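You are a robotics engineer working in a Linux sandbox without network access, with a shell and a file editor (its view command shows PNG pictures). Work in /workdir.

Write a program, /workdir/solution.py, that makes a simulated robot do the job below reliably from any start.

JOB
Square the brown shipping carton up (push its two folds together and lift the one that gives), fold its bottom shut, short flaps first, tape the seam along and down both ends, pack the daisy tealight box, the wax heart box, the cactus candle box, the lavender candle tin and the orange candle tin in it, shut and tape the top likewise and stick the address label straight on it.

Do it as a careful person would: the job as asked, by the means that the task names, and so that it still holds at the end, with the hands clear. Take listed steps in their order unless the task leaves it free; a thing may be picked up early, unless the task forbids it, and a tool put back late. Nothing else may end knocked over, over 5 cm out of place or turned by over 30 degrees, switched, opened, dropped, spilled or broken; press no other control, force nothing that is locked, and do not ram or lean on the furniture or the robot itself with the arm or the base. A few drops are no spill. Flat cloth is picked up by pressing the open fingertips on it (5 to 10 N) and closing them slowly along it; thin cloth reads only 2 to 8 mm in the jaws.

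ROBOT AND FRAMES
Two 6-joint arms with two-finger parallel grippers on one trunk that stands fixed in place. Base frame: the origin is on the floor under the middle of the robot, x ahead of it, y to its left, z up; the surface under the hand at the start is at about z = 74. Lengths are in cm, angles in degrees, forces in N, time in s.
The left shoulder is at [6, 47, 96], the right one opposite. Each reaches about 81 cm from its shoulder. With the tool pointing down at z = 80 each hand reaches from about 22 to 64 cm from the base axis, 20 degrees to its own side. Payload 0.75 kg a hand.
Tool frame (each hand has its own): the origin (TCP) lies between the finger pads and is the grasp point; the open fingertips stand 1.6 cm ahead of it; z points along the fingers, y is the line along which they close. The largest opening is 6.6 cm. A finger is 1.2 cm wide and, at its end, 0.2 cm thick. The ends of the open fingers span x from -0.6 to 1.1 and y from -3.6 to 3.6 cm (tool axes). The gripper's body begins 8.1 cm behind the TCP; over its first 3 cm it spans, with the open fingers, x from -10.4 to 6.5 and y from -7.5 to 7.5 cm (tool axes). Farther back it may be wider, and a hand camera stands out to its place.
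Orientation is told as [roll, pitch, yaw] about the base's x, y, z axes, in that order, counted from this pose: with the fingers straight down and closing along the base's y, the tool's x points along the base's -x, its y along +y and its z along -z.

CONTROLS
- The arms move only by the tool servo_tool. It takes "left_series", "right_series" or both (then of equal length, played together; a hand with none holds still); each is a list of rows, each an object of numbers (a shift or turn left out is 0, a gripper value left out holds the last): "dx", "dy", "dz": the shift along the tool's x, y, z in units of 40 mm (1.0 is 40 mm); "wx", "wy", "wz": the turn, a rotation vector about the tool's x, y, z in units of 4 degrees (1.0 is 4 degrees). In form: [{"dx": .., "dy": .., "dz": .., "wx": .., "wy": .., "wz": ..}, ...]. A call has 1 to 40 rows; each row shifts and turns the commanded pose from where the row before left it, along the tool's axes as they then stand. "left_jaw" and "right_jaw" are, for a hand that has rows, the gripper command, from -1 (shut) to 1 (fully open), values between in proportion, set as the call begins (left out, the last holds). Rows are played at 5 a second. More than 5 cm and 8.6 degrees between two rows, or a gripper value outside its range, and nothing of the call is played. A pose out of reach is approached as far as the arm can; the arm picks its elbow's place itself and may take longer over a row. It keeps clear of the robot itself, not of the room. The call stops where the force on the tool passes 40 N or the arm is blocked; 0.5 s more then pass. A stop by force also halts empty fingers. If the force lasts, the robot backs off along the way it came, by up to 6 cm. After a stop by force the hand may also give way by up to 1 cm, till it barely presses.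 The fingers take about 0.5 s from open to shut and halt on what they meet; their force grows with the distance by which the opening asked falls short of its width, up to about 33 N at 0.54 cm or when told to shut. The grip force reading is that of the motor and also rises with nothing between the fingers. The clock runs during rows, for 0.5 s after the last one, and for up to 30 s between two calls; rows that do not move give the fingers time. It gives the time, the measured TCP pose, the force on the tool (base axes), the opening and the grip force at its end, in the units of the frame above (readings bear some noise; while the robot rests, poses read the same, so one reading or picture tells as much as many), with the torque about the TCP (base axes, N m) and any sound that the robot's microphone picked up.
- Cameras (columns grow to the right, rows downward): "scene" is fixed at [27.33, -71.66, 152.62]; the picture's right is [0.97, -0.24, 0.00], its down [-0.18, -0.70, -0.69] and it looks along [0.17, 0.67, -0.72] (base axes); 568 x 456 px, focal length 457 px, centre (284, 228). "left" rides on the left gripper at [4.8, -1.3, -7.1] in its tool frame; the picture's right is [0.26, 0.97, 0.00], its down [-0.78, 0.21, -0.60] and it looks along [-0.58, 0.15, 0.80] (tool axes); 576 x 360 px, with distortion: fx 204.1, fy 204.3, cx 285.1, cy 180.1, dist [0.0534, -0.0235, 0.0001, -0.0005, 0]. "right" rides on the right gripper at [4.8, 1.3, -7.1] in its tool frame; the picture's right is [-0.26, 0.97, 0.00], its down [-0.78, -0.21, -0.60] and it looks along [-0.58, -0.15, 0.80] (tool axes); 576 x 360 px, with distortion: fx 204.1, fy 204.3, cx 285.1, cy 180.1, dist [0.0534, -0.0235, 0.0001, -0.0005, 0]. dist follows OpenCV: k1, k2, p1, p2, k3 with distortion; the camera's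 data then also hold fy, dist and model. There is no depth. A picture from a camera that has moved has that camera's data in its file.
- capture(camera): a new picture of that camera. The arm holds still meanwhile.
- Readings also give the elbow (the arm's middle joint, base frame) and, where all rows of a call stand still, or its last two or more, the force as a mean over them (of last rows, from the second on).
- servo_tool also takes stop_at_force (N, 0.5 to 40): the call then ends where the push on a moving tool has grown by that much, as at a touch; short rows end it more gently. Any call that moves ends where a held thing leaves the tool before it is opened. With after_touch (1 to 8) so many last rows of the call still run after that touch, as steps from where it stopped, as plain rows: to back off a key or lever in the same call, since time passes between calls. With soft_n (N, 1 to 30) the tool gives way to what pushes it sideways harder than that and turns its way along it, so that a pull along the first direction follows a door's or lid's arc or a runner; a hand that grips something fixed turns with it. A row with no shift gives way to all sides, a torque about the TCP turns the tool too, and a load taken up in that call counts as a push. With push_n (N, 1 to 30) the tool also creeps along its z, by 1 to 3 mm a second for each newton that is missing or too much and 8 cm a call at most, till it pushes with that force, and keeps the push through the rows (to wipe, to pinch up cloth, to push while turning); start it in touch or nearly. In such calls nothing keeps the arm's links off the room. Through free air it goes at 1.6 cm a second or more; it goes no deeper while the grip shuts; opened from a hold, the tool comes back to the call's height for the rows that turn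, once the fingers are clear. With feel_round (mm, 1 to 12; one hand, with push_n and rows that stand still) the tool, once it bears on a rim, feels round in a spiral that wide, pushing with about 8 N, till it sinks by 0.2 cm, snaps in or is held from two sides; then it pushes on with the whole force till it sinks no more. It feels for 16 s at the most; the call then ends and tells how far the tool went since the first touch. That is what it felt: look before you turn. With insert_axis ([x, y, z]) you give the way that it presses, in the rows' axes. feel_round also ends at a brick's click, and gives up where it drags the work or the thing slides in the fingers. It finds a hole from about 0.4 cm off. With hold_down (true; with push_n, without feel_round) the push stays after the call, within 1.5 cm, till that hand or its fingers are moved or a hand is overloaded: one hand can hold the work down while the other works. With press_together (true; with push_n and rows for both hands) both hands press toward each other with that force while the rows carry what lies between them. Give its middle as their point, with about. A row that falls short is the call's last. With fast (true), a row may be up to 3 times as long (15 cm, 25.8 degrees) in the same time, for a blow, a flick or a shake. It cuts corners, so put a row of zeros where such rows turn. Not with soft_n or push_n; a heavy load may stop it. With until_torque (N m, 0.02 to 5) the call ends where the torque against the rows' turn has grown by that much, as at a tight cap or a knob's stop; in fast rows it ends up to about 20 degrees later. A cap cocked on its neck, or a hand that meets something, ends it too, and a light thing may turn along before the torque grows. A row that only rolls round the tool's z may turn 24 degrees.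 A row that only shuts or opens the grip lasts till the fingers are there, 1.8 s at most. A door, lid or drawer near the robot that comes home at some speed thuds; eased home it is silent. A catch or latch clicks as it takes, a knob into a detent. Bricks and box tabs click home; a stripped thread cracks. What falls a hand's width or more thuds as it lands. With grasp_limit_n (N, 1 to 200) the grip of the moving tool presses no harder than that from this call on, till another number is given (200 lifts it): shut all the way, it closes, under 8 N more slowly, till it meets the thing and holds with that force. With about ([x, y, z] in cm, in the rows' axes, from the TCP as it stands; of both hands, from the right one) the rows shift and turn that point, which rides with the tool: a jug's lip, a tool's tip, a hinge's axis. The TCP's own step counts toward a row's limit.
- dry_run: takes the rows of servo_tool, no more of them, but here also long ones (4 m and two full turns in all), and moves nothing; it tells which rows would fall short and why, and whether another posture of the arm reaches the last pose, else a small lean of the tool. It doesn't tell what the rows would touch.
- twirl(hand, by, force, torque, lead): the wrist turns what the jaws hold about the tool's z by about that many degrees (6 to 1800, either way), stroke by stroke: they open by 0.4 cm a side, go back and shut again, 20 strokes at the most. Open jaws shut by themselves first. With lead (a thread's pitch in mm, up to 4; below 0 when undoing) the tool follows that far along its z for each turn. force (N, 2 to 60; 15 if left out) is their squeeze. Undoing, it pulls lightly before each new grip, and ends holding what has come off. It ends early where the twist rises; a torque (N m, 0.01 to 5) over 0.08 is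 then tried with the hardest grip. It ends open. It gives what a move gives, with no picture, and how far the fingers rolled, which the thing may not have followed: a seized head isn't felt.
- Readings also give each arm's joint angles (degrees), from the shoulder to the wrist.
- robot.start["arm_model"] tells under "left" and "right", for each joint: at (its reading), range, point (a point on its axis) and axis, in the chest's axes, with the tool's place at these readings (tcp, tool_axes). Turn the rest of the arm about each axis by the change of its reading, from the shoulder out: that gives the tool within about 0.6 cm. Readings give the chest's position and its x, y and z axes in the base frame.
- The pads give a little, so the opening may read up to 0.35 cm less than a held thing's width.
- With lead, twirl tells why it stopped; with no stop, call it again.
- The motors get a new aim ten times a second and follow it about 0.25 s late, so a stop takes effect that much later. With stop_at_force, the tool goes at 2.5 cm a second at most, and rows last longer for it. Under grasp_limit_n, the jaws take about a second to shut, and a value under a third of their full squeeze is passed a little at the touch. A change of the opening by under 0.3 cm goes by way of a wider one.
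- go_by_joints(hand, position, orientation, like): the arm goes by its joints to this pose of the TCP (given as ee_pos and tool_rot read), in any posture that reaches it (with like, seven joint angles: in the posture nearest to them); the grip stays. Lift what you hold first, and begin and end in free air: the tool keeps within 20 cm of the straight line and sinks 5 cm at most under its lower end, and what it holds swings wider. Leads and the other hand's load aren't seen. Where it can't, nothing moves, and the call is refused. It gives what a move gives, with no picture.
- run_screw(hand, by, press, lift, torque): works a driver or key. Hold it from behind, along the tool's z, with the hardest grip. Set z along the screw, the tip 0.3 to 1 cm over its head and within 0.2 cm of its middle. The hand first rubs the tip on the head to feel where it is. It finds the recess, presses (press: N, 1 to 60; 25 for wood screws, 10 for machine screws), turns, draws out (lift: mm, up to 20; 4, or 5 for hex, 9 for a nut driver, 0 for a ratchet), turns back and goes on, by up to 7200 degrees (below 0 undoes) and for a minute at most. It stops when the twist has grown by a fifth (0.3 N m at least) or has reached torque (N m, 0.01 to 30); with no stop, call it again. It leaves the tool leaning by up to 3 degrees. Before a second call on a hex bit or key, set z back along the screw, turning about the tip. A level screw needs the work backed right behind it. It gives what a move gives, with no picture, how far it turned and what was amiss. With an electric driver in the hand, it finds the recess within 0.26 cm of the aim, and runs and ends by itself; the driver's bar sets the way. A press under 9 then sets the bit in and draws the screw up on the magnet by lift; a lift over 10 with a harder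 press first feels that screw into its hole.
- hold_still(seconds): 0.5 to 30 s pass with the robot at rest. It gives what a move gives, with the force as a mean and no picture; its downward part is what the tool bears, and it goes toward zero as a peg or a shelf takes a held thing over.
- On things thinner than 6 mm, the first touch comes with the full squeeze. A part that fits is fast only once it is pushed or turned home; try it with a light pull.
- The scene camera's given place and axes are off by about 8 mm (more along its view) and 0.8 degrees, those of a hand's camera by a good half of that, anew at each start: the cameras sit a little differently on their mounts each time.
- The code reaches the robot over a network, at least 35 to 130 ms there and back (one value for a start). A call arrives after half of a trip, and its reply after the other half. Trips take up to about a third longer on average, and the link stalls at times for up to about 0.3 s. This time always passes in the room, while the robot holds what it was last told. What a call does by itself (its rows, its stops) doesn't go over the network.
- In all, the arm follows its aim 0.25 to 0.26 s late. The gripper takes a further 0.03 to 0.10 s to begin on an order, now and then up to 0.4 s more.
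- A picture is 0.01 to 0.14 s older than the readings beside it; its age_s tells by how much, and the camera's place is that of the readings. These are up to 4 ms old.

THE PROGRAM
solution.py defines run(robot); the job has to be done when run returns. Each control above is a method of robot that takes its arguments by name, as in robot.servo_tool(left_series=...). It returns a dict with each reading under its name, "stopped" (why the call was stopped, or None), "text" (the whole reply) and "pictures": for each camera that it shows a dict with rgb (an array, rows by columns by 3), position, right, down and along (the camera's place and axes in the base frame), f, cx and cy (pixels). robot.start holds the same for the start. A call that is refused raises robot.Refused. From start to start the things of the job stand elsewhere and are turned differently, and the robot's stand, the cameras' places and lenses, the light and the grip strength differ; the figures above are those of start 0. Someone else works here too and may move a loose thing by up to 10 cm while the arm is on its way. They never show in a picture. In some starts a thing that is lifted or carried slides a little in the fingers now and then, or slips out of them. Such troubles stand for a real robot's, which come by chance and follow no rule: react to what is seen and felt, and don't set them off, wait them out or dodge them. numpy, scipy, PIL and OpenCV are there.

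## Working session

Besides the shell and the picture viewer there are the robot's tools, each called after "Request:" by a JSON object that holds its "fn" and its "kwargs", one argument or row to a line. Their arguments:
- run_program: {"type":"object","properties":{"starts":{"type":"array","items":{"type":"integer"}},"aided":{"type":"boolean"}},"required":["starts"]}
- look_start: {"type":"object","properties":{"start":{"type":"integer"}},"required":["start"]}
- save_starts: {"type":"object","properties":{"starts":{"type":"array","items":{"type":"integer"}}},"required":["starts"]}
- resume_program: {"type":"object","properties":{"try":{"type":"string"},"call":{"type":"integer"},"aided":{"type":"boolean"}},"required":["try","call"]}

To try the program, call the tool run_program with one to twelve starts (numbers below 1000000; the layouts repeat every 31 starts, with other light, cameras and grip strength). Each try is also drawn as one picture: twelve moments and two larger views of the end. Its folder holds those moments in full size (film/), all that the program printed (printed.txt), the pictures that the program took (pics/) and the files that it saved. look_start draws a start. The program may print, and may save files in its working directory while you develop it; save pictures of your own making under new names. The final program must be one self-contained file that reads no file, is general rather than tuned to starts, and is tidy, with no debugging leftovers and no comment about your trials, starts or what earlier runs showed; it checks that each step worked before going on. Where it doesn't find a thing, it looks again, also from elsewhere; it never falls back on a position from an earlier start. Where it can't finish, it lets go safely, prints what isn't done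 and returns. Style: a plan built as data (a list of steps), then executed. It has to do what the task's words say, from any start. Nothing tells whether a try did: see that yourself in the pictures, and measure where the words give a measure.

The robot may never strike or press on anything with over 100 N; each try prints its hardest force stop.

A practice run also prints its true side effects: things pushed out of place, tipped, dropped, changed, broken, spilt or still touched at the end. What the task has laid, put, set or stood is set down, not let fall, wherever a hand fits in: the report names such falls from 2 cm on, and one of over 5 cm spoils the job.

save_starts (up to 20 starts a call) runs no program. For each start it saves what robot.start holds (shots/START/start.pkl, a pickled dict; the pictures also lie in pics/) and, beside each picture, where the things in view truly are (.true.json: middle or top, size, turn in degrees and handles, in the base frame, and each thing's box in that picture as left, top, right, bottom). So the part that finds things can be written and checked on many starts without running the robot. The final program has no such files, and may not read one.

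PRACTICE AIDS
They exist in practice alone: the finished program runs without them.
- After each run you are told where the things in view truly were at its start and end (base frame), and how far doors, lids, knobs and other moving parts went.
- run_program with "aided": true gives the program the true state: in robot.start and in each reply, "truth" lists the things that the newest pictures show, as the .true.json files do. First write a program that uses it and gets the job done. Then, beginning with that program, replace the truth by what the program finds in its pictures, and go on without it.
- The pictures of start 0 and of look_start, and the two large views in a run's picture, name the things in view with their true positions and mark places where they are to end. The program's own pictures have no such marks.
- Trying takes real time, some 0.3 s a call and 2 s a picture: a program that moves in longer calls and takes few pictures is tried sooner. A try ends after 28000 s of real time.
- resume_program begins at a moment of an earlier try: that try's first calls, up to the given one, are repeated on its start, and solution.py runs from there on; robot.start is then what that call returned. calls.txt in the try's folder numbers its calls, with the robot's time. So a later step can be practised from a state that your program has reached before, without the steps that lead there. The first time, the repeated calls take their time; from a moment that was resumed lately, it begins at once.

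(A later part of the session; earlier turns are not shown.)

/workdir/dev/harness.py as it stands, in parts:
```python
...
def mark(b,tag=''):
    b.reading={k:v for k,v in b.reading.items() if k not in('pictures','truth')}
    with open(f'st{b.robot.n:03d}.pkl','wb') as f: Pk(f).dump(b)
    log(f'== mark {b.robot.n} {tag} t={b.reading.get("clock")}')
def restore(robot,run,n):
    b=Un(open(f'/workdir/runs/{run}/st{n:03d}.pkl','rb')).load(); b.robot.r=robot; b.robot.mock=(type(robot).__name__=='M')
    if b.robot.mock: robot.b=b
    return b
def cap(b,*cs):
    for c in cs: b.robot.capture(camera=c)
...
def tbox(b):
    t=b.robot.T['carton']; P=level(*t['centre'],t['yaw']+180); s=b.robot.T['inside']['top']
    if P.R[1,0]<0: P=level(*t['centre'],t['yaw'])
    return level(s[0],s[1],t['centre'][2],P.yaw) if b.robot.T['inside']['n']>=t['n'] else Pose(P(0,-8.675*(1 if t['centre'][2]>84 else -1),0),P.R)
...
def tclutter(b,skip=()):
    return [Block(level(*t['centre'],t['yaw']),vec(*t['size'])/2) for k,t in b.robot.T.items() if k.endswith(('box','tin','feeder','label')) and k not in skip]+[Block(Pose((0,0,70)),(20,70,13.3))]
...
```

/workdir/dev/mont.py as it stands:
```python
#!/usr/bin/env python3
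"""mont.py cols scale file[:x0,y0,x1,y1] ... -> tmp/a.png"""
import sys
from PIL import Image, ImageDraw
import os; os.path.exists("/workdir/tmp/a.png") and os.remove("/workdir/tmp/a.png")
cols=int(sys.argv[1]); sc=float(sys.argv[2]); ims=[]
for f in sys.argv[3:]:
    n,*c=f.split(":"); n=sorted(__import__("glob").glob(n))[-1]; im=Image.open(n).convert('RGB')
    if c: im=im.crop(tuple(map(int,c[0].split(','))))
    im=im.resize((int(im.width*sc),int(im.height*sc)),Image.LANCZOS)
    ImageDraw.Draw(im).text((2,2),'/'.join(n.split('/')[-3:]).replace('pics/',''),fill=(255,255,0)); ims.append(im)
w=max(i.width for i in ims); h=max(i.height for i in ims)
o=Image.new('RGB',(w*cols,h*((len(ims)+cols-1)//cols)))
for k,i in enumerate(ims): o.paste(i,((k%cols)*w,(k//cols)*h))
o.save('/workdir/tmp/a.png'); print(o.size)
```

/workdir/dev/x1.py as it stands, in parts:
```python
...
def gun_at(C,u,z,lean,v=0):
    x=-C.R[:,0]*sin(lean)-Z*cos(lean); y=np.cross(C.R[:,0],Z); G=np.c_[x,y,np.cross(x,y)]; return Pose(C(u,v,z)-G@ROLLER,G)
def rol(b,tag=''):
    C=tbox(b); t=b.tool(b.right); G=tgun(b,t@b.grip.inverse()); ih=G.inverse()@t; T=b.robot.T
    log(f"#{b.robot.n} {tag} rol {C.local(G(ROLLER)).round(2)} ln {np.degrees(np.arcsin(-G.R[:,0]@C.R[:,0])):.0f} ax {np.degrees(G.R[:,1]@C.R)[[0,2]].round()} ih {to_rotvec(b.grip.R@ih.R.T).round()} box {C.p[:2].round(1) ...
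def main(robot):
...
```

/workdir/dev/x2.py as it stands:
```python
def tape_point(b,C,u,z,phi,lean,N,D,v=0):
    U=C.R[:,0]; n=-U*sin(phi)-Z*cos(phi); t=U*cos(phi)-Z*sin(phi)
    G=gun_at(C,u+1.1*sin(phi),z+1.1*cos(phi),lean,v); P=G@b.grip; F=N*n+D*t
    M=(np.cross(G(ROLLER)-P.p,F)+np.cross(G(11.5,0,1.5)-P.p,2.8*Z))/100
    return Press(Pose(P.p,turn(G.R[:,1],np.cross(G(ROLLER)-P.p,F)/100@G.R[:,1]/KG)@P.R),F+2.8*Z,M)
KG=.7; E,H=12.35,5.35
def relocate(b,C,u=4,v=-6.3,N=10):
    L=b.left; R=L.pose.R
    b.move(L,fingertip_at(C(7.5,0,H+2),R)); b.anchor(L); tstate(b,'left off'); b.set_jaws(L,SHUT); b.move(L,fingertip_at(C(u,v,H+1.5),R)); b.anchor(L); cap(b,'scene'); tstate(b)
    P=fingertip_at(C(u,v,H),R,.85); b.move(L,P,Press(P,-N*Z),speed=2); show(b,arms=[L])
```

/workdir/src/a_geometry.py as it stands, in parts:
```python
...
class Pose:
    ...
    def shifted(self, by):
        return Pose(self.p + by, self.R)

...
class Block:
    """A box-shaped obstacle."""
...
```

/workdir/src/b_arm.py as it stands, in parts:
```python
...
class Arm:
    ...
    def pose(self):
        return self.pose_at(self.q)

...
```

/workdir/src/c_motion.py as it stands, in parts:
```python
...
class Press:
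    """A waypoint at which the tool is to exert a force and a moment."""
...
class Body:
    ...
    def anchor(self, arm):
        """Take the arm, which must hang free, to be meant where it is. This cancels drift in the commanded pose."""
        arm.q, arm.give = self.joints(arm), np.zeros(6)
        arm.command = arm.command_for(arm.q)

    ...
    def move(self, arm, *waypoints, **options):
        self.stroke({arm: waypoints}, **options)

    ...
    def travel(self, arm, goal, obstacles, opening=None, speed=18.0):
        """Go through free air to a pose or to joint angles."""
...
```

View /workdir/tmp/a.png

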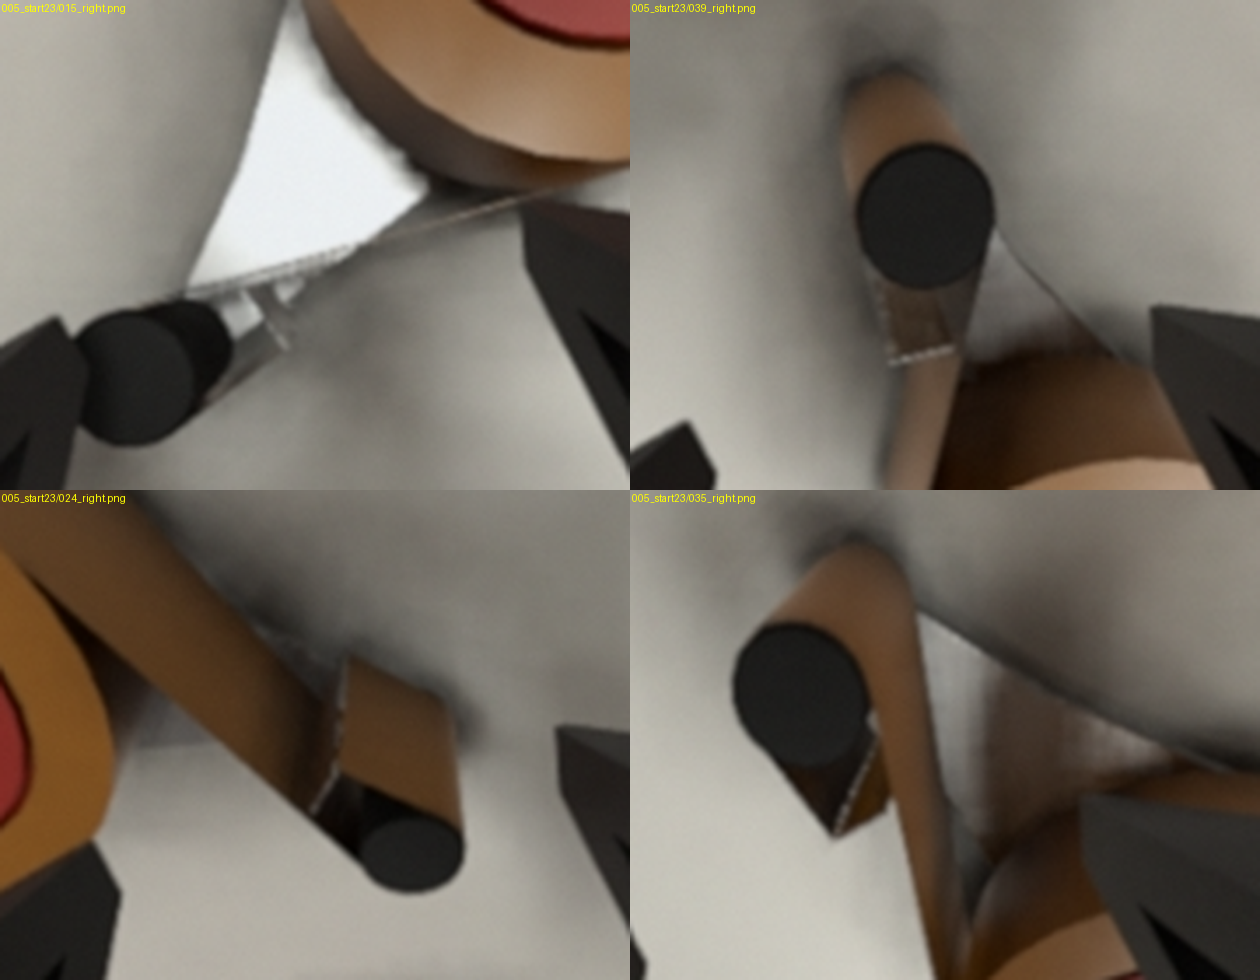

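```bash
cd /workdir && cat > dev/x3.py <<'E'
def main(robot):
    b=restore(robot,'037_start11',103); R=b.right; L=b.left; C=tbox(b)
    def go(*a,**k): b.move(R,tape_point(b,C,*a),speed=3,turn_rate=15,**k); rol(b,a)
    b.move(L,Press(L.pose,-18*Z))
    for N in(6,8): go(E,0,90,57,N,2)
    go(E,-1.5,90,57,8,2);go(E,-3,90,57,8,2)
    for l in(45,36): go(E,-3,90,l,3,1)
    go(E+3,0,90,36,0,0); b.anchor(R); b.move(L,L.pose.shifted(6*Z)); b.anchor(L)
    b.travel(R,gun_at(C,-17,2,-40,-6)@b.grip,tclutter(b)+[Block(C.shifted(-4.2*Z),(12.35,8.85,9.4))]); cap(b,'scene','right'); mark(b)
E
N=3 dev/b x1.py x2.py x3.py
```

```text
#111 (15.35, 0, 90, 36, 0, 0) rol [16.45 -0.    0.  ] ln 36 ax [-0. -0.] ih [ 0. -0. -0.] box [ 41.8 -15.3] 132  rip
ABORT Trouble('the right arm does not reach [ 68.1 -34.1 102. ] (joints [ -2.  62.  11.  53.  94. -19.])') [('main', 'b.travel(R,gun_at(C,-17,2,-40,-6)@b.grip,tclutter(b)+[Block('), ('travel', 'goal =
wall 0 cpu 2
```

```bash
cd /workdir && sed -i 's/gun_at(C,-17,2,-40,-6)/gun_at(C,-16,2,-45,5)/' dev/x3.py; N=2 dev/b x1.py x2.py x3.py
```

```text
== mark 116  t=240.5
wall 1 cpu 3
```

Request:
{"fn": "resume_program", "kwargs": {
  "try": "037_start11",
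  "call": 103,
  "aided": true
}}

```text
start 11: the program ran to its end; ended at 240 s after 13 calls; force stops 0; side effects: parcel gun is still touched; picture: runs/039_start11/film.png
truly, at the start (base frame, cm): brown shipping carton middle [41.7, -11.5, 74.2], turned -84.0 degrees; daisy tealight box middle [42.2, 21.9, 75.2], turned -75.0 degrees; brown shipping carton inside top [37.3, -11.9, 82.8], turned -84.0 degrees; wax heart box middle [33.7, 25.1, 75.3], turned -82.0 degrees; cactus candle box middle [31.8, 11.5, 76.0], turned -38.0 degrees; lavender candle tin middle [46.2, 9.4, 75.9], turned -85.0 degrees; orange candle tin middle [59.5, 24.9, 75.9], turned 122.0 degrees; address label middle [57.1, 12.1, 81.5], turned -80.0 degrees; brown shipping carton left bottom flap middle [32.4, -8.9, 74.9], turned to 0.0 degrees (shut 90.0, open 0.0); brown shipping carton front bottom flap middle [32.4, -12.4, 74.2], turned to 0.0 degrees (shut 90.0, open 0.0); brown shipping carton left wall middle [41.4, -8.0, 74.9], turned to 2.0 degrees (shut 90.0, open 0.0); brown shipping carton back bottom flap middle [34.0, -29.3, 75.2], turned to 0.0 degrees (shut 90.0, open 0.0); brown shipping carton left top flap middle [50.3, -7.1, 74.9], turned to 0.0 degrees (shut 90.0, open 0.0); label feeder middle [59.7, 12.6, 77.7], turned -80.0 degrees; brown shipping carton front top flap middle [51.1, -10.6, 74.2], turned to 0.0 degrees (shut 90.0, open 0.0); brown shipping carton back wall middle [43.4, -28.4, 75.2], turned to 178.0 degrees (shut 90.0, open 0.0)
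truly, at the end (base frame, cm): brown shipping carton middle [35.3, -20.4, 87.6], turned -48.0 degrees; daisy tealight box middle [42.2, 21.9, 75.2], turned -75.0 degrees; brown shipping carton inside top [41.8, -14.6, 92.1], turned -48.0 degrees; wax heart box middle [33.7, 25.1, 75.3], turned -82.0 degrees; cactus candle box middle [31.8, 11.5, 76.0], turned -38.0 degrees; lavender candle tin middle [46.2, 9.4, 75.9], turned -85.0 degrees; orange candle tin middle [59.5, 24.9, 75.9], turned 122.0 degrees; address label middle [57.1, 12.1, 81.5], turned -80.0 degrees; red tape gun middle [58.2, -40.7, 96.3], turned 137.0 degrees; brown shipping carton back bottom flap middle [45.0, -11.6, 92.7], turned to 90.3 degrees (shut 90.0, open 0.0); brown shipping carton left bottom flap middle [36.5, -8.7, 92.3], turned to 90.0 degrees (shut 90.0, open 0.0); brown shipping carton back wall middle [48.2, -8.7, 87.6], turned to 89.8 degrees (shut 90.0, open 0.0); brown shipping carton front bottom flap middle [38.5, -17.5, 92.7], turned to 90.1 degrees (shut 90.0, open 0.0); brown shipping carton right bottom flap middle [47.0, -20.4, 92.3], turned to 90.0 degrees (shut 90.0, open 0.0); brown shipping carton left wall middle [33.6, -5.5, 87.6], turned to 90.2 degrees (shut 90.0, open 0.0); brown shipping carton right wall middle [49.9, -23.6, 87.6], turned to 90.2 degrees (shut 90.0, open 0.0)
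truly, parts that move: brown shipping carton left bottom flap turns from 90 (shut) to 0 (open) degrees: 0 at the start, 0 to 90 on the way, 90 at the end; brown shipping carton front bottom flap turns from 90 (shut) to 0 (open) degrees: 0 at the start, 0 to 90.2 on the way, 90.1 at the end; brown shipping carton left wall turns from 90 (shut) to 0 (open) degrees: 2 at the start, 2 to 90.3 on the way, 90.2 at the end; brown shipping carton back bottom flap turns from 90 (shut) to 0 (open) degrees: 0 at the start, 0 to 90.3 on the way, 90.3 at the end; brown shipping carton left top flap turns from 90 (shut) to 0 (open) degrees: 0 at the start, 0 to 0 on the way, -0 at the end; brown shipping carton front top flap turns from 90 (shut) to 0 (open) degrees: 0 at the start, 0 to 0 on the way, 0 at the end; brown shipping carton back wall turns from 90 (shut) to 0 (open) degrees: 178 at the start, 89.8 to 178 on the way, 89.8 at the end; brown shipping carton back top flap turns from 90 (shut) to 0 (open) degrees: 1.2 at the start, 1.2 to 2.1 on the way, 2.1 at the end
```

```bash
cd /workdir && dev/lg; python3 dev/mont.py 2 2.5 $(dev/last)'c*_s.png:200,40,460,300' $(dev/last)'c*_r.png:150,0,450,260'
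```

```text
#105 (12.35, 0, 90, 57, 6, 2) rol [13.73 0.79 -0.45] ln 54 ax [-3. -2.] ih [0. 4. -3.] box [41.8 -15.3] 132 
#106 (12.35, 0, 90, 57, 8, 2) rol [13.82 0.69 -0.74] ln 52 ax [-3. -2.] ih [0. 6. -2.] box [41.8 -15.3] 132 
#107 (12.35, -1.5, 90, 57, 8, 2) rol [13.59 0.77 -2.19] ln 53 ax [-3. -2.] ih [-0. 6. -2.] box [41.8 -15.3] 132 
#108 (12.35, -3, 90, 57, 8, 2) rol [13.77 0.82 -3.68] ln 52 ax [-4. -2.] ih [0. 6. -2.] box [41.8 -15.3] 132 
#109 (12.35, -3, 90, 45, 3, 1) rol [14.56 0.51 -3.05] ln 40 ax [-2. -2.] ih [0. 6. -2.] box [41.8 -15.3] 132 
#110 (12.35, -3, 90, 36, 3, 1) rol [15.87 0.44 -2.54] ln 30 ax [-1. -1.] ih [1. 6. -2.] box [41.8 -15.3] 132 
#111 (15.35, 0, 90, 36, 0, 0) rol [18.54 0.4 -0.09] ln 30 ax [-2. -1.] ih [1. 6. -2.] box [41.8 -15.3] 132 
 TEXT 113 ['heard: snap']
== mark 116 t=239.8
wall 26 cpu 2
(1500, 650)
```

View /workdir/tmp/a.png

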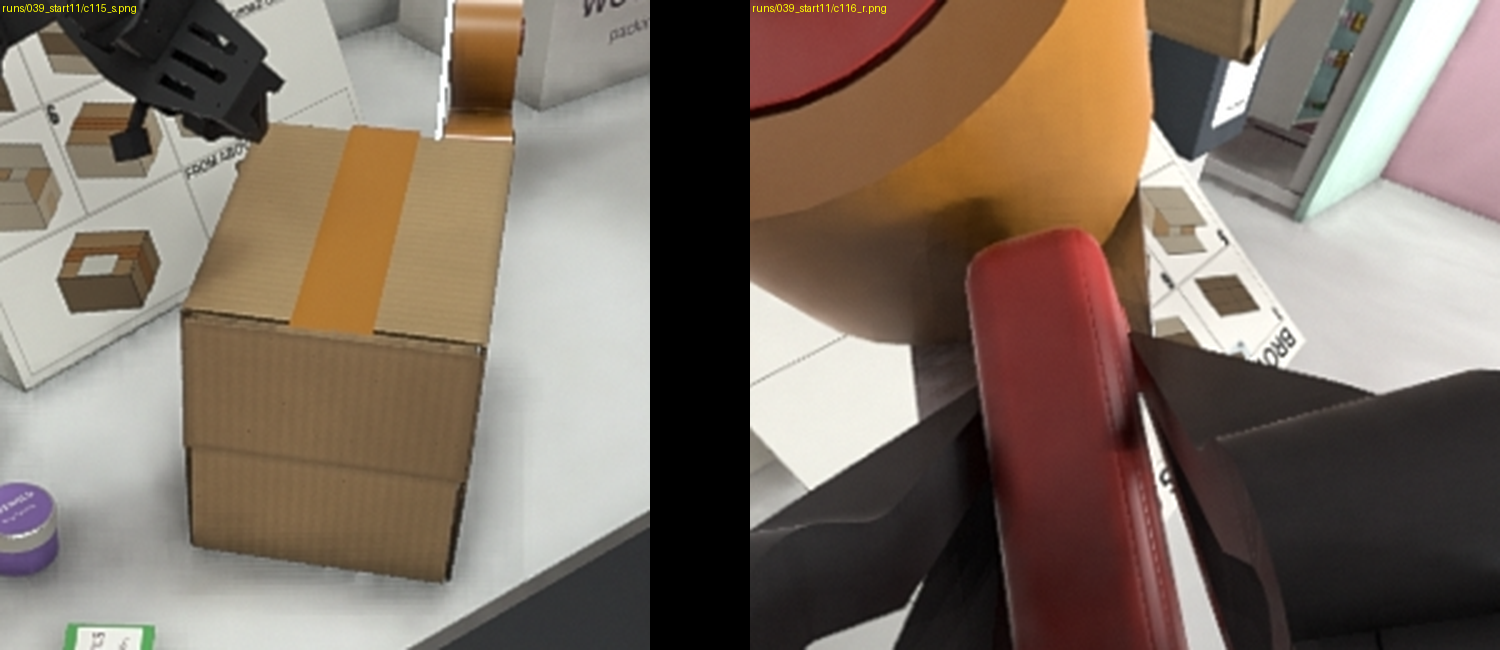

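```bash
cd /workdir; cat > dev/x3.py <<'E'
def main(robot):
    b=restore(robot,'037_start11',92); R=b.right; L=b.left; C=tbox(b)
    def go(*a,**k): b.move(R,tape_point(b,C,*a,-.8),speed=3,turn_rate=15,**k); rol(b,a)
    b.move(L,Press(L.pose,-18*Z))
    for u,l,N in((0,0,9),(3,25,9),(6,45,6),(9,57,5)): go(u,H,0,l,N,.5)
    mark(b)
    for u in(10,11,11.5,12): go(u,H,0,57,4,.5)
    for p in(20,40,57): go(12,H,p,57,4,1)
    go(12.2,5,57,57,4,1); go(12.4,4.7,57,57,4,1); go(12.7,4.25,57,57,4,1); go(13,3.8,57,57,4,1)
    for z in(4,3.5,3,2,1,0): go(E,z,90,57,3,1.5)
    cap(b,'scene'); mark(b)
    for l in(45,38,32): go(E,0,90,l,3,1)
    go(E+3,2,90,32,0,0); b.anchor(R); b.move(L,L.pose.shifted(6*Z)); b.anchor(L)
    b.travel(R,gun_at(C,-16,2,-45,5)@b.grip,tclutter(b)+[Block(C.shifted(-4.2*Z),(12.35,8.85,9.4))]); cap(b,'scene'); mark(b)
E
N=2 dev/b x1.py x2.py x3.py
```

```text
== mark 122  t=240.2
wall 2 cpu 4
```

Request:
{"fn": "resume_program", "kwargs": {
  "try": "037_start11",
  "call": 92,
  "aided": true
}}

```text
start 11: the program ran to its end; ended at 245 s after 31 calls; force stops 0; side effects: parcel gun is still touched; picture: runs/040_start11/film.png
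truly, at the start (base frame, cm): brown shipping carton middle [41.7, -11.5, 74.2], turned -84.0 degrees; daisy tealight box middle [42.2, 21.9, 75.2], turned -75.0 degrees; brown shipping carton inside top [37.3, -11.9, 82.8], turned -84.0 degrees; wax heart box middle [33.7, 25.1, 75.3], turned -82.0 degrees; cactus candle box middle [31.8, 11.5, 76.0], turned -38.0 degrees; lavender candle tin middle [46.2, 9.4, 75.9], turned -85.0 degrees; orange candle tin middle [59.5, 24.9, 75.9], turned 122.0 degrees; address label middle [57.1, 12.1, 81.5], turned -80.0 degrees; brown shipping carton left bottom flap middle [32.4, -8.9, 74.9], turned to 0.0 degrees (shut 90.0, open 0.0); brown shipping carton front bottom flap middle [32.4, -12.4, 74.2], turned to 0.0 degrees (shut 90.0, open 0.0); brown shipping carton left wall middle [41.4, -8.0, 74.9], turned to 2.0 degrees (shut 90.0, open 0.0); brown shipping carton back bottom flap middle [34.0, -29.3, 75.2], turned to 0.0 degrees (shut 90.0, open 0.0); brown shipping carton left top flap middle [50.3, -7.1, 74.9], turned to 0.0 degrees (shut 90.0, open 0.0); label feeder middle [59.7, 12.6, 77.7], turned -80.0 degrees; brown shipping carton front top flap middle [51.1, -10.6, 74.2], turned to 0.0 degrees (shut 90.0, open 0.0); brown shipping carton back wall middle [43.4, -28.4, 75.2], turned to 178.0 degrees (shut 90.0, open 0.0)
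truly, at the end (base frame, cm): brown shipping carton middle [35.3, -20.5, 87.6], turned -48.0 degrees; daisy tealight box middle [42.2, 21.9, 75.2], turned -75.0 degrees; brown shipping carton inside top [41.8, -14.6, 92.1], turned -48.0 degrees; wax heart box middle [33.7, 25.1, 75.3], turned -82.0 degrees; cactus candle box middle [31.8, 11.5, 76.0], turned -38.0 degrees; lavender candle tin middle [46.2, 9.4, 75.9], turned -85.0 degrees; orange candle tin middle [59.5, 24.9, 75.9], turned 122.0 degrees; address label middle [57.1, 12.1, 81.5], turned -80.0 degrees; red tape gun middle [58.3, -40.6, 96.0], turned 133.0 degrees; brown shipping carton back bottom flap middle [45.0, -11.6, 92.7], turned to 90.3 degrees (shut 90.0, open 0.0); brown shipping carton left bottom flap middle [36.5, -8.7, 92.3], turned to 90.0 degrees (shut 90.0, open 0.0); brown shipping carton back wall middle [48.2, -8.8, 87.6], turned to 89.8 degrees (shut 90.0, open 0.0); brown shipping carton front bottom flap middle [38.5, -17.6, 92.7], turned to 90.1 degrees (shut 90.0, open 0.0); brown shipping carton right bottom flap middle [47.0, -20.5, 92.3], turned to 90.0 degrees (shut 90.0, open 0.0); brown shipping carton left wall middle [33.6, -5.5, 87.6], turned to 90.2 degrees (shut 90.0, open 0.0); brown shipping carton right wall middle [49.9, -23.6, 87.6], turned to 90.2 degrees (shut 90.0, open 0.0)
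truly, parts that move: brown shipping carton left bottom flap turns from 90 (shut) to 0 (open) degrees: 0 at the start, 0 to 90 on the way, 90 at the end; brown shipping carton front bottom flap turns from 90 (shut) to 0 (open) degrees: 0 at the start, 0 to 90.3 on the way, 90.1 at the end; brown shipping carton left wall turns from 90 (shut) to 0 (open) degrees: 2 at the start, 2 to 90.3 on the way, 90.2 at the end; brown shipping carton back bottom flap turns from 90 (shut) to 0 (open) degrees: 0 at the start, 0 to 90.3 on the way, 90.3 at the end; brown shipping carton left top flap turns from 90 (shut) to 0 (open) degrees: 0 at the start, 0 to 0 on the way, -0 at the end; brown shipping carton front top flap turns from 90 (shut) to 0 (open) degrees: 0 at the start, 0 to 0 on the way, 0 at the end; brown shipping carton back wall turns from 90 (shut) to 0 (open) degrees: 178 at the start, 89.7 to 178 on the way, 89.8 at the end; brown shipping carton right bottom flap turns from 90 (shut) to 0 (open) degrees: 90 at the start, 90 to 90 on the way, 90 at the end
```

```bash
cd /workdir && dev/lg | sed 's/box.*132//'; python3 dev/mont.py 1 2 $(dev/last)'c*_s.png:200,40,460,300'
```

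```text
#94 (0, 5.35, 0, 0, 9, 0.5) rol [1.41 0.22 6.51] ln -3 ax [1. -2.] ih [-0. 4. -0.]  rip
#95 (3, 5.35, 0, 25, 9, 0.5) rol [3.71 0.25 6.34] ln 24 ax [-0. -3.] ih [-1. 0. -2.]  rip
#96 (6, 5.35, 0, 45, 6, 0.5) rol [6.93 0.03 6.3] ln 44 ax [-1. -2.] ih [-0. -0. -2.]  rip, rip
#97 (9, 5.35, 0, 57, 5, 0.5) rol [9.79 -0.05 6.31] ln 56 ax [-2. -1.] ih [1. -1. -2.]  rip
== mark 97 t=205.3
#98 (10, 5.35, 0, 57, 4, 0.5) rol [10.97 -0.12 6.26] ln 56 ax [-2. -1.] ih [0. -1. -2.]  
#99 (11, 5.35, 0, 57, 4, 0.5) rol [11.96 -0.21 6.26] ln 56 ax [-2. -1.] ih [0. -0. -2.]  
#100 (11.5, 5.35, 0, 57, 4, 0.5) rol [12.53 -0.18 6.06] ln 56 ax [-2. -1.] ih [0. -1. -2.]  
#101 (12, 5.35, 0, 57, 4, 0.5) rol [12.95 -0.16 5.96] ln 56 ax [-2. -1.] ih [0. -1. -2.]  
#102 (12, 5.35, 20, 57, 4, 1) rol [13.26 -0.01 5.8] ln 55 ax [-3. -1.] ih [0. -0. -2.]  
#103 (12, 5.35, 40, 57, 4, 1) rol [13.01 0.02 5.79] ln 56 ax [-3. -1.] ih [1. -0. -2.]  
#104 (12, 5.35, 57, 57, 4, 1) rol [12.84 -0.07 5.97] ln 57 ax [-3. -1.] ih [1. 0. -2.]  
#105 (12.2, 5, 57, 57, 4, 1) rol [12.88 0.13 5.83] ln 57 ax [-3. -2.] ih [0. -0. -2.]  
#106 (12.4, 4.7, 57, 57, 4, 1) rol [13.11 0.03 5.52] ln 57 ax [-3. -1.] ih [1. 0. -2.]  
#107 (12.7, 4.25, 57, 57, 4, 1) rol [13.55 -0.03 5.17] ln 57 ax [-3. -1.] ih [1. -0. -2.]  
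#108 (13, 3.8, 57, 57, 4, 1) rol [13.75 -0.01 4.52] ln 57 ax [-3. -1.] ih [1. -0. -2.]  
#109 (12.35, 4, 90, 57, 3, 1.5) rol [13.51 -0.1 4.41] ln 57 ax [-3. -1.] ih [0. 0. -2.]  
#110 (12.35, 3.5, 90, 57, 3, 1.5) rol [13.75 -0.04 3.67] ln 56 ax [-3. -1.] ih [0. 1. -2.]  
#111 (12.35, 3, 90, 57, 3, 1.5) rol [13.59 -0.04 3.34] ln 56 ax [-3. -1.] ih [0. 1. -2.]  
#112 (12.35, 2, 90, 57, 3, 1.5) rol [13.7 -0.03 2.26] ln 55 ax [-3. -1.] ih [0. 1. -2.]  
#113 (12.35, 1, 90, 57, 3, 1.5) rol [13.68 -0.12 1.07] ln 56 ax [-3. -1.] ih [0. 1. -2.]  
#114 (12.35, 0, 90, 57, 3, 1.5) rol [13.68 -0.12 0.07] ln 56 ax [-3. -1.] ih [0. 2. -2.]  
== mark 115 t=220.8
#116 (12.35, 0, 90, 45, 3, 1) rol [13.65 -0.08 0.36] ln 44 ax [-2. -1.] ih [1. 1. -2.]  
 TEXT 117 ['heard: snap']
#117 (12.35, 0, 90, 38, 3, 1) rol [13.99 0.06 0.41] ln 37 ax [-1. -2.] ih [-0. 2. -2.]  snap
#118 (12.35, 0, 90, 32, 3, 1) rol [14.14 0.16 0.68] ln 31 ax [-1. -2.] ih [-0. 2. -2.]  
#119 (15.35, 2, 90, 32, 0, 0) rol [17.39 -0.12 2.56] ln 30 ax [-1. -1.] ih [0. 2. -1.]  
== mark 123 t=244.4
wall 59 cpu 4
(520, 520)
```

View /workdir/tmp/a.png

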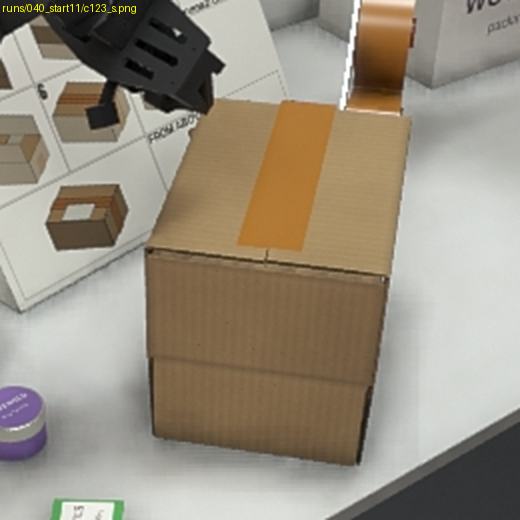

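```bash
cd /workdir && sed -i 's/ ih {to_rotvec(b.grip.R@ih.R.T).round()}/ ih {to_rotvec(b.grip.R@ih.R.T)[1:].round(1)} M {(b.reading["right_moment"]@C.R)[1]:.2f} w {b.width(b.right)}/' dev/x1.py; cat > dev/x3.py <<'E'
def main(robot):
    b=restore(robot,'040_start11',97); R=b.right; L=b.left; C=tbox(b)
    def go(*a,**k): b.move(R,tape_point(b,C,*a,-.8),speed=3,turn_rate=15,**k); rol(b,a)
    for u in(9,10,11): go(u,H,0,57,7,.5)
    go(12,H,20,60,7,0); go(12.2,5,57,62,7,1); go(12.4,4.7,62,62,7,2); go(12.7,4.1,62,62,7,2)
    go(E,4,80,62,6,3)
    for z in(3.5,2.5,1.5,0): go(E,z,90,62,6,3)
    mark(b)
    for l in(50,42,36): go(E,0,90,l,4,1)
    go(E+3,2,90,36,0,0); b.anchor(R); b.move(L,L.pose.shifted(6*Z)); b.anchor(L)
    b.travel(R,gun_at(C,-16,2,-45,5)@b.grip,tclutter(b)+[Block(C.shifted(-4.2*Z),(12.35,8.85,9.4))]); cap(b,'scene'); mark(b)
E
N=2 dev/b x1.py x2.py x3.py
```

```text
== mark 117  t=238.6
wall 1 cpu 4
```

Request:
{"fn": "resume_program", "kwargs": {
  "try": "040_start11",
  "call": 97,
  "aided": true
}}

```text
start 11: the program ran to its end; ended at 239 s after 20 calls; force stops 0; side effects: parcel gun is still touched; parcel gun does not stay where it was left; picture: runs/041_start11/film.png
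truly, at the start (base frame, cm): brown shipping carton middle [41.7, -11.5, 74.2], turned -84.0 degrees; daisy tealight box middle [42.2, 21.9, 75.2], turned -75.0 degrees; brown shipping carton inside top [37.3, -11.9, 82.8], turned -84.0 degrees; wax heart box middle [33.7, 25.1, 75.3], turned -82.0 degrees; cactus candle box middle [31.8, 11.5, 76.0], turned -38.0 degrees; lavender candle tin middle [46.2, 9.4, 75.9], turned -85.0 degrees; orange candle tin middle [59.5, 24.9, 75.9], turned 122.0 degrees; address label middle [57.1, 12.1, 81.5], turned -80.0 degrees; brown shipping carton left bottom flap middle [32.4, -8.9, 74.9], turned to 0.0 degrees (shut 90.0, open 0.0); brown shipping carton front bottom flap middle [32.4, -12.4, 74.2], turned to 0.0 degrees (shut 90.0, open 0.0); brown shipping carton left wall middle [41.4, -8.0, 74.9], turned to 2.0 degrees (shut 90.0, open 0.0); brown shipping carton back bottom flap middle [34.0, -29.3, 75.2], turned to 0.0 degrees (shut 90.0, open 0.0); brown shipping carton left top flap middle [50.3, -7.1, 74.9], turned to 0.0 degrees (shut 90.0, open 0.0); label feeder middle [59.7, 12.6, 77.7], turned -80.0 degrees; brown shipping carton front top flap middle [51.1, -10.6, 74.2], turned to 0.0 degrees (shut 90.0, open 0.0); brown shipping carton back wall middle [43.4, -28.4, 75.2], turned to 178.0 degrees (shut 90.0, open 0.0)
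truly, at the end (base frame, cm): brown shipping carton middle [35.4, -20.5, 87.6], turned -48.0 degrees; daisy tealight box middle [42.2, 21.9, 75.2], turned -75.0 degrees; brown shipping carton inside top [41.8, -14.7, 92.1], turned -48.0 degrees; wax heart box middle [33.7, 25.1, 75.3], turned -82.0 degrees; cactus candle box middle [31.8, 11.5, 76.0], turned -38.0 degrees; lavender candle tin middle [46.2, 9.4, 75.9], turned -85.0 degrees; orange candle tin middle [59.5, 24.9, 75.9], turned 122.0 degrees; address label middle [57.1, 12.1, 81.5], turned -80.0 degrees; red tape gun middle [58.4, -40.8, 96.2], turned 136.0 degrees; brown shipping carton back bottom flap middle [45.0, -11.7, 92.7], turned to 90.3 degrees (shut 90.0, open 0.0); brown shipping carton left bottom flap middle [36.6, -8.8, 92.3], turned to 90.0 degrees (shut 90.0, open 0.0); brown shipping carton back wall middle [48.2, -8.8, 87.6], turned to 89.8 degrees (shut 90.0, open 0.0); brown shipping carton front bottom flap middle [38.6, -17.6, 92.7], turned to 90.1 degrees (shut 90.0, open 0.0); brown shipping carton right bottom flap middle [47.0, -20.5, 92.3], turned to 90.0 degrees (shut 90.0, open 0.0); brown shipping carton left wall middle [33.7, -5.6, 87.6], turned to 90.2 degrees (shut 90.0, open 0.0); brown shipping carton right wall middle [49.9, -23.7, 87.6], turned to 90.2 degrees (shut 90.0, open 0.0)
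truly, parts that move: brown shipping carton left bottom flap turns from 90 (shut) to 0 (open) degrees: 0 at the start, 0 to 90 on the way, 90 at the end; brown shipping carton front bottom flap turns from 90 (shut) to 0 (open) degrees: 0 at the start, 0 to 90.2 on the way, 90.1 at the end; brown shipping carton left wall turns from 90 (shut) to 0 (open) degrees: 2 at the start, 2 to 90.3 on the way, 90.2 at the end; brown shipping carton back bottom flap turns from 90 (shut) to 0 (open) degrees: 0 at the start, 0 to 90.3 on the way, 90.3 at the end; brown shipping carton left top flap turns from 90 (shut) to 0 (open) degrees: 0 at the start, 0 to 0 on the way, -0 at the end; brown shipping carton front top flap turns from 90 (shut) to 0 (open) degrees: 0 at the start, 0 to 0 on the way, 0 at the end; brown shipping carton back wall turns from 90 (shut) to 0 (open) degrees: 178 at the start, 89.8 to 178 on the way, 89.8 at the end; brown shipping carton back top flap turns from 90 (shut) to 0 (open) degrees: 0.6 at the start, 0.6 to 2.1 on the way, 2.1 at the end
```

```bash
cd /workdir && dev/lg | sed 's/box.*132//'; python3 dev/mont.py 1 2 $(dev/last)'c*_s.png:200,40,460,300'
```

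```text
#98 (9, 5.35, 0, 57, 7, 0.5) rol [9.9 -0.23 6.33] ln 56 ax [-2. -1.] ih [-1. -2.] M 0.69 w 2.17  
#99 (10, 5.35, 0, 57, 7, 0.5) rol [10.91 -0.33 6.16] ln 56 ax [-2. -1.] ih [-0.8 -1.9] M 0.59 w 2.17  rip
#100 (11, 5.35, 0, 57, 7, 0.5) rol [11.68 -0.35 6.23] ln 56 ax [-2. -1.] ih [-1.2 -1.9] M 0.49 w 2.17  
#101 (12, 5.35, 20, 60, 7, 0) rol [12.59 -0.18 5.98] ln 59 ax [-3. -1.] ih [-1. -2.3] M -0.10 w 2.17  
#102 (12.2, 5, 57, 62, 7, 1) rol [12.84 -0.11 5.69] ln 62 ax [-3. -1.] ih [-0.1 -2.3] M -0.53 w 2.17  
#103 (12.4, 4.7, 62, 62, 7, 2) rol [12.81 -0.26 5.72] ln 62 ax [-3. -1.] ih [-0.4 -1.8] M -0.15 w 2.17  
#104 (12.7, 4.1, 62, 62, 7, 2) rol [12.86 -0.18 5.76] ln 63 ax [-3. -1.] ih [-0.5 -2.3] M 0.42 w 2.17  
#105 (12.35, 4, 80, 62, 6, 3) rol [12.88 -0.17 5.61] ln 63 ax [-3. -1.] ih [-0.4 -2.6] M 0.12 w 2.17  
#106 (12.35, 3.5, 90, 62, 6, 3) rol [12.94 -0.48 5.68] ln 64 ax [-2. -0.] ih [-0.6 -2.3] M 0.08 w 2.17  
#107 (12.35, 2.5, 90, 62, 6, 3) rol [12.94 -0.33 5.72] ln 66 ax [-2. -1.] ih [-1.5 -2.7] M 0.54 w 2.17  
#108 (12.35, 1.5, 90, 62, 6, 3) rol [12.94 -0.35 5.64] ln 70 ax [-2. -0.] ih [-5.1 -3.2] M 0.76 w 2.28  
#109 (12.35, 0, 90, 62, 6, 3) rol [12.91 -0.19 5.5] ln 72 ax [-1. -1.] ih [-6.1 -4.1] M 1.33 w 2.33  
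== mark 109 t=218.5
#110 (12.35, 0, 90, 50, 4, 1) rol [12.83 -0.14 5.69] ln 58 ax [-0. -1.] ih [-6.2 -4.2] M 0.51 w 2.27  
#111 (12.35, 0, 90, 42, 4, 1) rol [12.94 -0.17 5.67] ln 47 ax [-0. -1.] ih [-3.4 -4.9] M 0.40 w 2.27  
#112 (12.35, 0, 90, 36, 4, 1) rol [13.66 0.56 2.92] ln 34 ax [-4. -2.] ih [1.1 -5.] M -0.46 w 2.22  
 TEXT 113 ['heard: snap, rip, snap']
#113 (15.35, 2, 90, 36, 0, 0) rol [17.33 0.84 3.11] ln 35 ax [-4. -4.] ih [0.5 -5.4] M -0.23 w 2.19  snap, rip, snap
== mark 117 t=239.0
wall 36 cpu 2
(520, 520)
```

View /workdir/tmp/a.png

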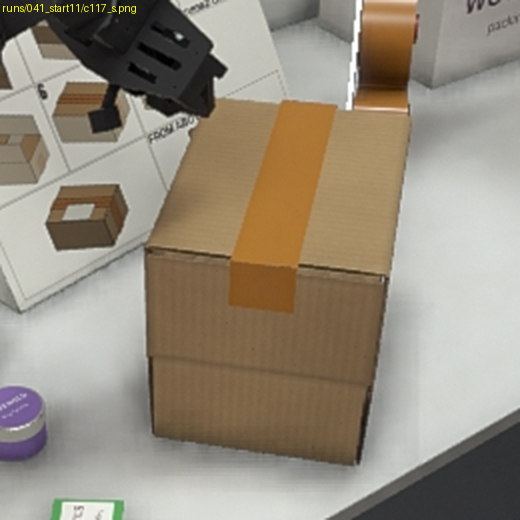

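```bash
cd /workdir && cat > dev/x3.py <<'E'
def main(robot):
    b=restore(robot,'037_start11',98); R=b.right; L=b.left; C=tbox(b)
    def go(*a,**k): b.move(R,tape_point(b,C,*a,-.5),speed=3,turn_rate=15,**k); rol(b,a)
    b.move(L,Press(L.pose,-18*Z))
    go(E+.3,3.5,90,50,0,0); go(E+.3,2,90,62,0,0); go(E,2,90,62,7,0); cap(b,'scene')
    for z in(1,0,-1): go(E,z,90,62,7,1)
    mark(b)
    for l in(50,42,38): go(E,-1,90,l,5,1)
    go(E+3,0,90,38,0,0); b.anchor(R); b.move(L,L.pose.shifted(6*Z)); b.anchor(L)
    b.travel(R,gun_at(C,-16,2,-45,5)@b.grip,tclutter(b)+[Block(C.shifted(-4.2*Z),(12.35,8.85,9.4))]); cap(b,'scene'); mark(b)
E
N=2 dev/b x1.py x2.py x3.py
```

```text
== mark 114  t=238.7
wall 1 cpu 3
```

Request:
{"fn": "resume_program", "kwargs": {
  "try": "037_start11",
  "call": 98,
  "aided": true
}}

```text
start 11: the program ran to its end; ended at 239 s after 16 calls; force stops 0; side effects: parcel gun is still touched; picture: runs/042_start11/film.png
truly, at the start (base frame, cm): brown shipping carton middle [41.7, -11.5, 74.2], turned -84.0 degrees; daisy tealight box middle [42.2, 21.9, 75.2], turned -75.0 degrees; brown shipping carton inside top [37.3, -11.9, 82.8], turned -84.0 degrees; wax heart box middle [33.7, 25.1, 75.3], turned -82.0 degrees; cactus candle box middle [31.8, 11.5, 76.0], turned -38.0 degrees; lavender candle tin middle [46.2, 9.4, 75.9], turned -85.0 degrees; orange candle tin middle [59.5, 24.9, 75.9], turned 122.0 degrees; address label middle [57.1, 12.1, 81.5], turned -80.0 degrees; brown shipping carton left bottom flap middle [32.4, -8.9, 74.9], turned to 0.0 degrees (shut 90.0, open 0.0); brown shipping carton front bottom flap middle [32.4, -12.4, 74.2], turned to 0.0 degrees (shut 90.0, open 0.0);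 brown shipping carton left wall middle [41.4, -8.0, 74.9], turned to 2.0 degrees (shut 90.0, open 0.0); brown shipping carton back bottom flap middle [34.0, -29.3, 75.2], turned to 0.0 degrees (shut 90.0, open 0.0); brown shipping carton left top flap middle [50.3, -7.1, 74.9], turned to 0.0 degrees (shut 90.0, open 0.0); label feeder middle [59.7, 12.6, 77.7], turned -80.0 degrees; brown shipping carton front top flap middle [51.1, -10.6, 74.2], turned to 0.0 degrees (shut 90.0, open 0.0); brown shipping carton back wall middle [43.4, -28.4, 75.2], turned to 178.0 degrees (shut 90.0, open 0.0)
truly, at the end (base frame, cm): brown shipping carton middle [35.3, -20.4, 87.6], turned -48.0 degrees; daisy tealight box middle [42.2, 21.9, 75.2], turned -75.0 degrees; brown shipping carton inside top [41.7, -14.5, 92.1], turned -48.0 degrees; wax heart box middle [33.7, 25.1, 75.3], turned -82.0 degrees; cactus candle box middle [31.8, 11.5, 76.0], turned -38.0 degrees; lavender candle tin middle [46.2, 9.4, 75.9], turned -85.0 degrees; orange candle tin middle [59.5, 24.9, 75.9], turned 122.0 degrees; address label middle [57.1, 12.1, 81.5], turned -80.0 degrees; red tape gun middle [58.2, -40.7, 96.2], turned 136.0 degrees; brown shipping carton back bottom flap middle [44.9, -11.5, 92.7], turned to 90.3 degrees (shut 90.0, open 0.0); brown shipping carton left bottom flap middle [36.5, -8.6, 92.3], turned to 90.0 degrees (shut 90.0, open 0.0); brown shipping carton back wall middle [48.1, -8.6, 87.6], turned to 89.8 degrees (shut 90.0, open 0.0); brown shipping carton front bottom flap middle [38.5, -17.5, 92.7], turned to 90.1 degrees (shut 90.0, open 0.0); brown shipping carton right bottom flap middle [47.0, -20.4, 92.3], turned to 90.0 degrees (shut 90.0, open 0.0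); brown shipping carton left wall middle [33.6, -5.4, 87.6], turned to 90.2 degrees (shut 90.0, open 0.0); brown shipping carton right wall middle [49.9, -23.5, 87.6], turned to 90.2 degrees (shut 90.0, open 0.0)
truly, parts that move: brown shipping carton left bottom flap turns from 90 (shut) to 0 (open) degrees: 0 at the start, 0 to 90 on the way, 90 at the end; brown shipping carton front bottom flap turns from 90 (shut) to 0 (open) degrees: 0 at the start, 0 to 90.2 on the way, 90.1 at the end; brown shipping carton left wall turns from 90 (shut) to 0 (open) degrees: 2 at the start, 2 to 90.2 on the way, 90.2 at the end; brown shipping carton back bottom flap turns from 90 (shut) to 0 (open) degrees: 0 at the start, 0 to 90.3 on the way, 90.3 at the end; brown shipping carton left top flap turns from 90 (shut) to 0 (open) degrees: 0 at the start, 0 to 0 on the way, -0 at the end; brown shipping carton front top flap turns from 90 (shut) to 0 (open) degrees: 0 at the start, 0 to 0 on the way, 0 at the end; brown shipping carton back wall turns from 90 (shut) to 0 (open) degrees: 178 at the start, 89.8 to 178 on the way, 89.8 at the end; brown shipping carton back top flap turns from 90 (shut) to 0 (open) degrees: 1.2 at the start, 1.2 to 2.1 on the way, 2.1 at the end
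```

```bash
cd /workdir && dev/lg | sed 's/box.*132//'; python3 dev/mont.py 1 2 $(dev/last)'c*_s.png:200,40,460,300'
```

```text
#100 (12.65, 3.5, 90, 50, 0, 0) rol [14.06 -0.09 4.36] ln 50 ax [-2. -1.] ih [-0.6 -2.1] M -0.45 w 2.17  
#101 (12.65, 2, 90, 62, 0, 0) rol [14.19 0.2 2.73] ln 61 ax [-3. -1.] ih [-0.1 -3.] M -0.52 w 2.17  
#102 (12.35, 2, 90, 62, 7, 0) rol [13.75 0.28 1.07] ln 58 ax [-2. -2.] ih [6.1 -1.5] M -1.34 w 2.33  rip
#104 (12.35, 1, 90, 62, 7, 1) rol [13.82 0.28 0.25] ln 57 ax [-3. -2.] ih [6.3 -2.1] M -0.65 w 2.31  rip
#105 (12.35, 0, 90, 62, 7, 1) rol [13.76 -0.02 -0.61] ln 58 ax [-3. -1.] ih [6.1 -1.4] M -0.63 w 2.31  
#106 (12.35, -1, 90, 62, 7, 1) rol [13.74 0.07 -1.66] ln 57 ax [-3. -1.] ih [6.1 -1.8] M -0.61 w 2.31  
== mark 106 t=216.1
#107 (12.35, -1, 90, 50, 5, 1) rol [13.73 0.04 -1.3] ln 46 ax [-2. -2.] ih [5.9 -1.7] M -0.25 w 2.29  
 TEXT 108 ['heard: snap']
#108 (12.35, -1, 90, 42, 5, 1) rol [14.02 -0.03 -1.02] ln 38 ax [-2. -2.] ih [6.2 -1.3] M -0.34 w 2.29  snap
#109 (12.35, -1, 90, 38, 5, 1) rol [14.29 0.1 -0.64] ln 34 ax [-1. -2.] ih [6.3 -1.9] M -0.34 w 2.29  
#110 (15.35, 0, 90, 38, 0, 0) rol [18.49 -0.29 -0.06] ln 32 ax [-1. -1.] ih [5.8 -1.6] M -0.25 w 2.29  
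== mark 114 t=239.0
wall 35 cpu 3
(520, 520)
```

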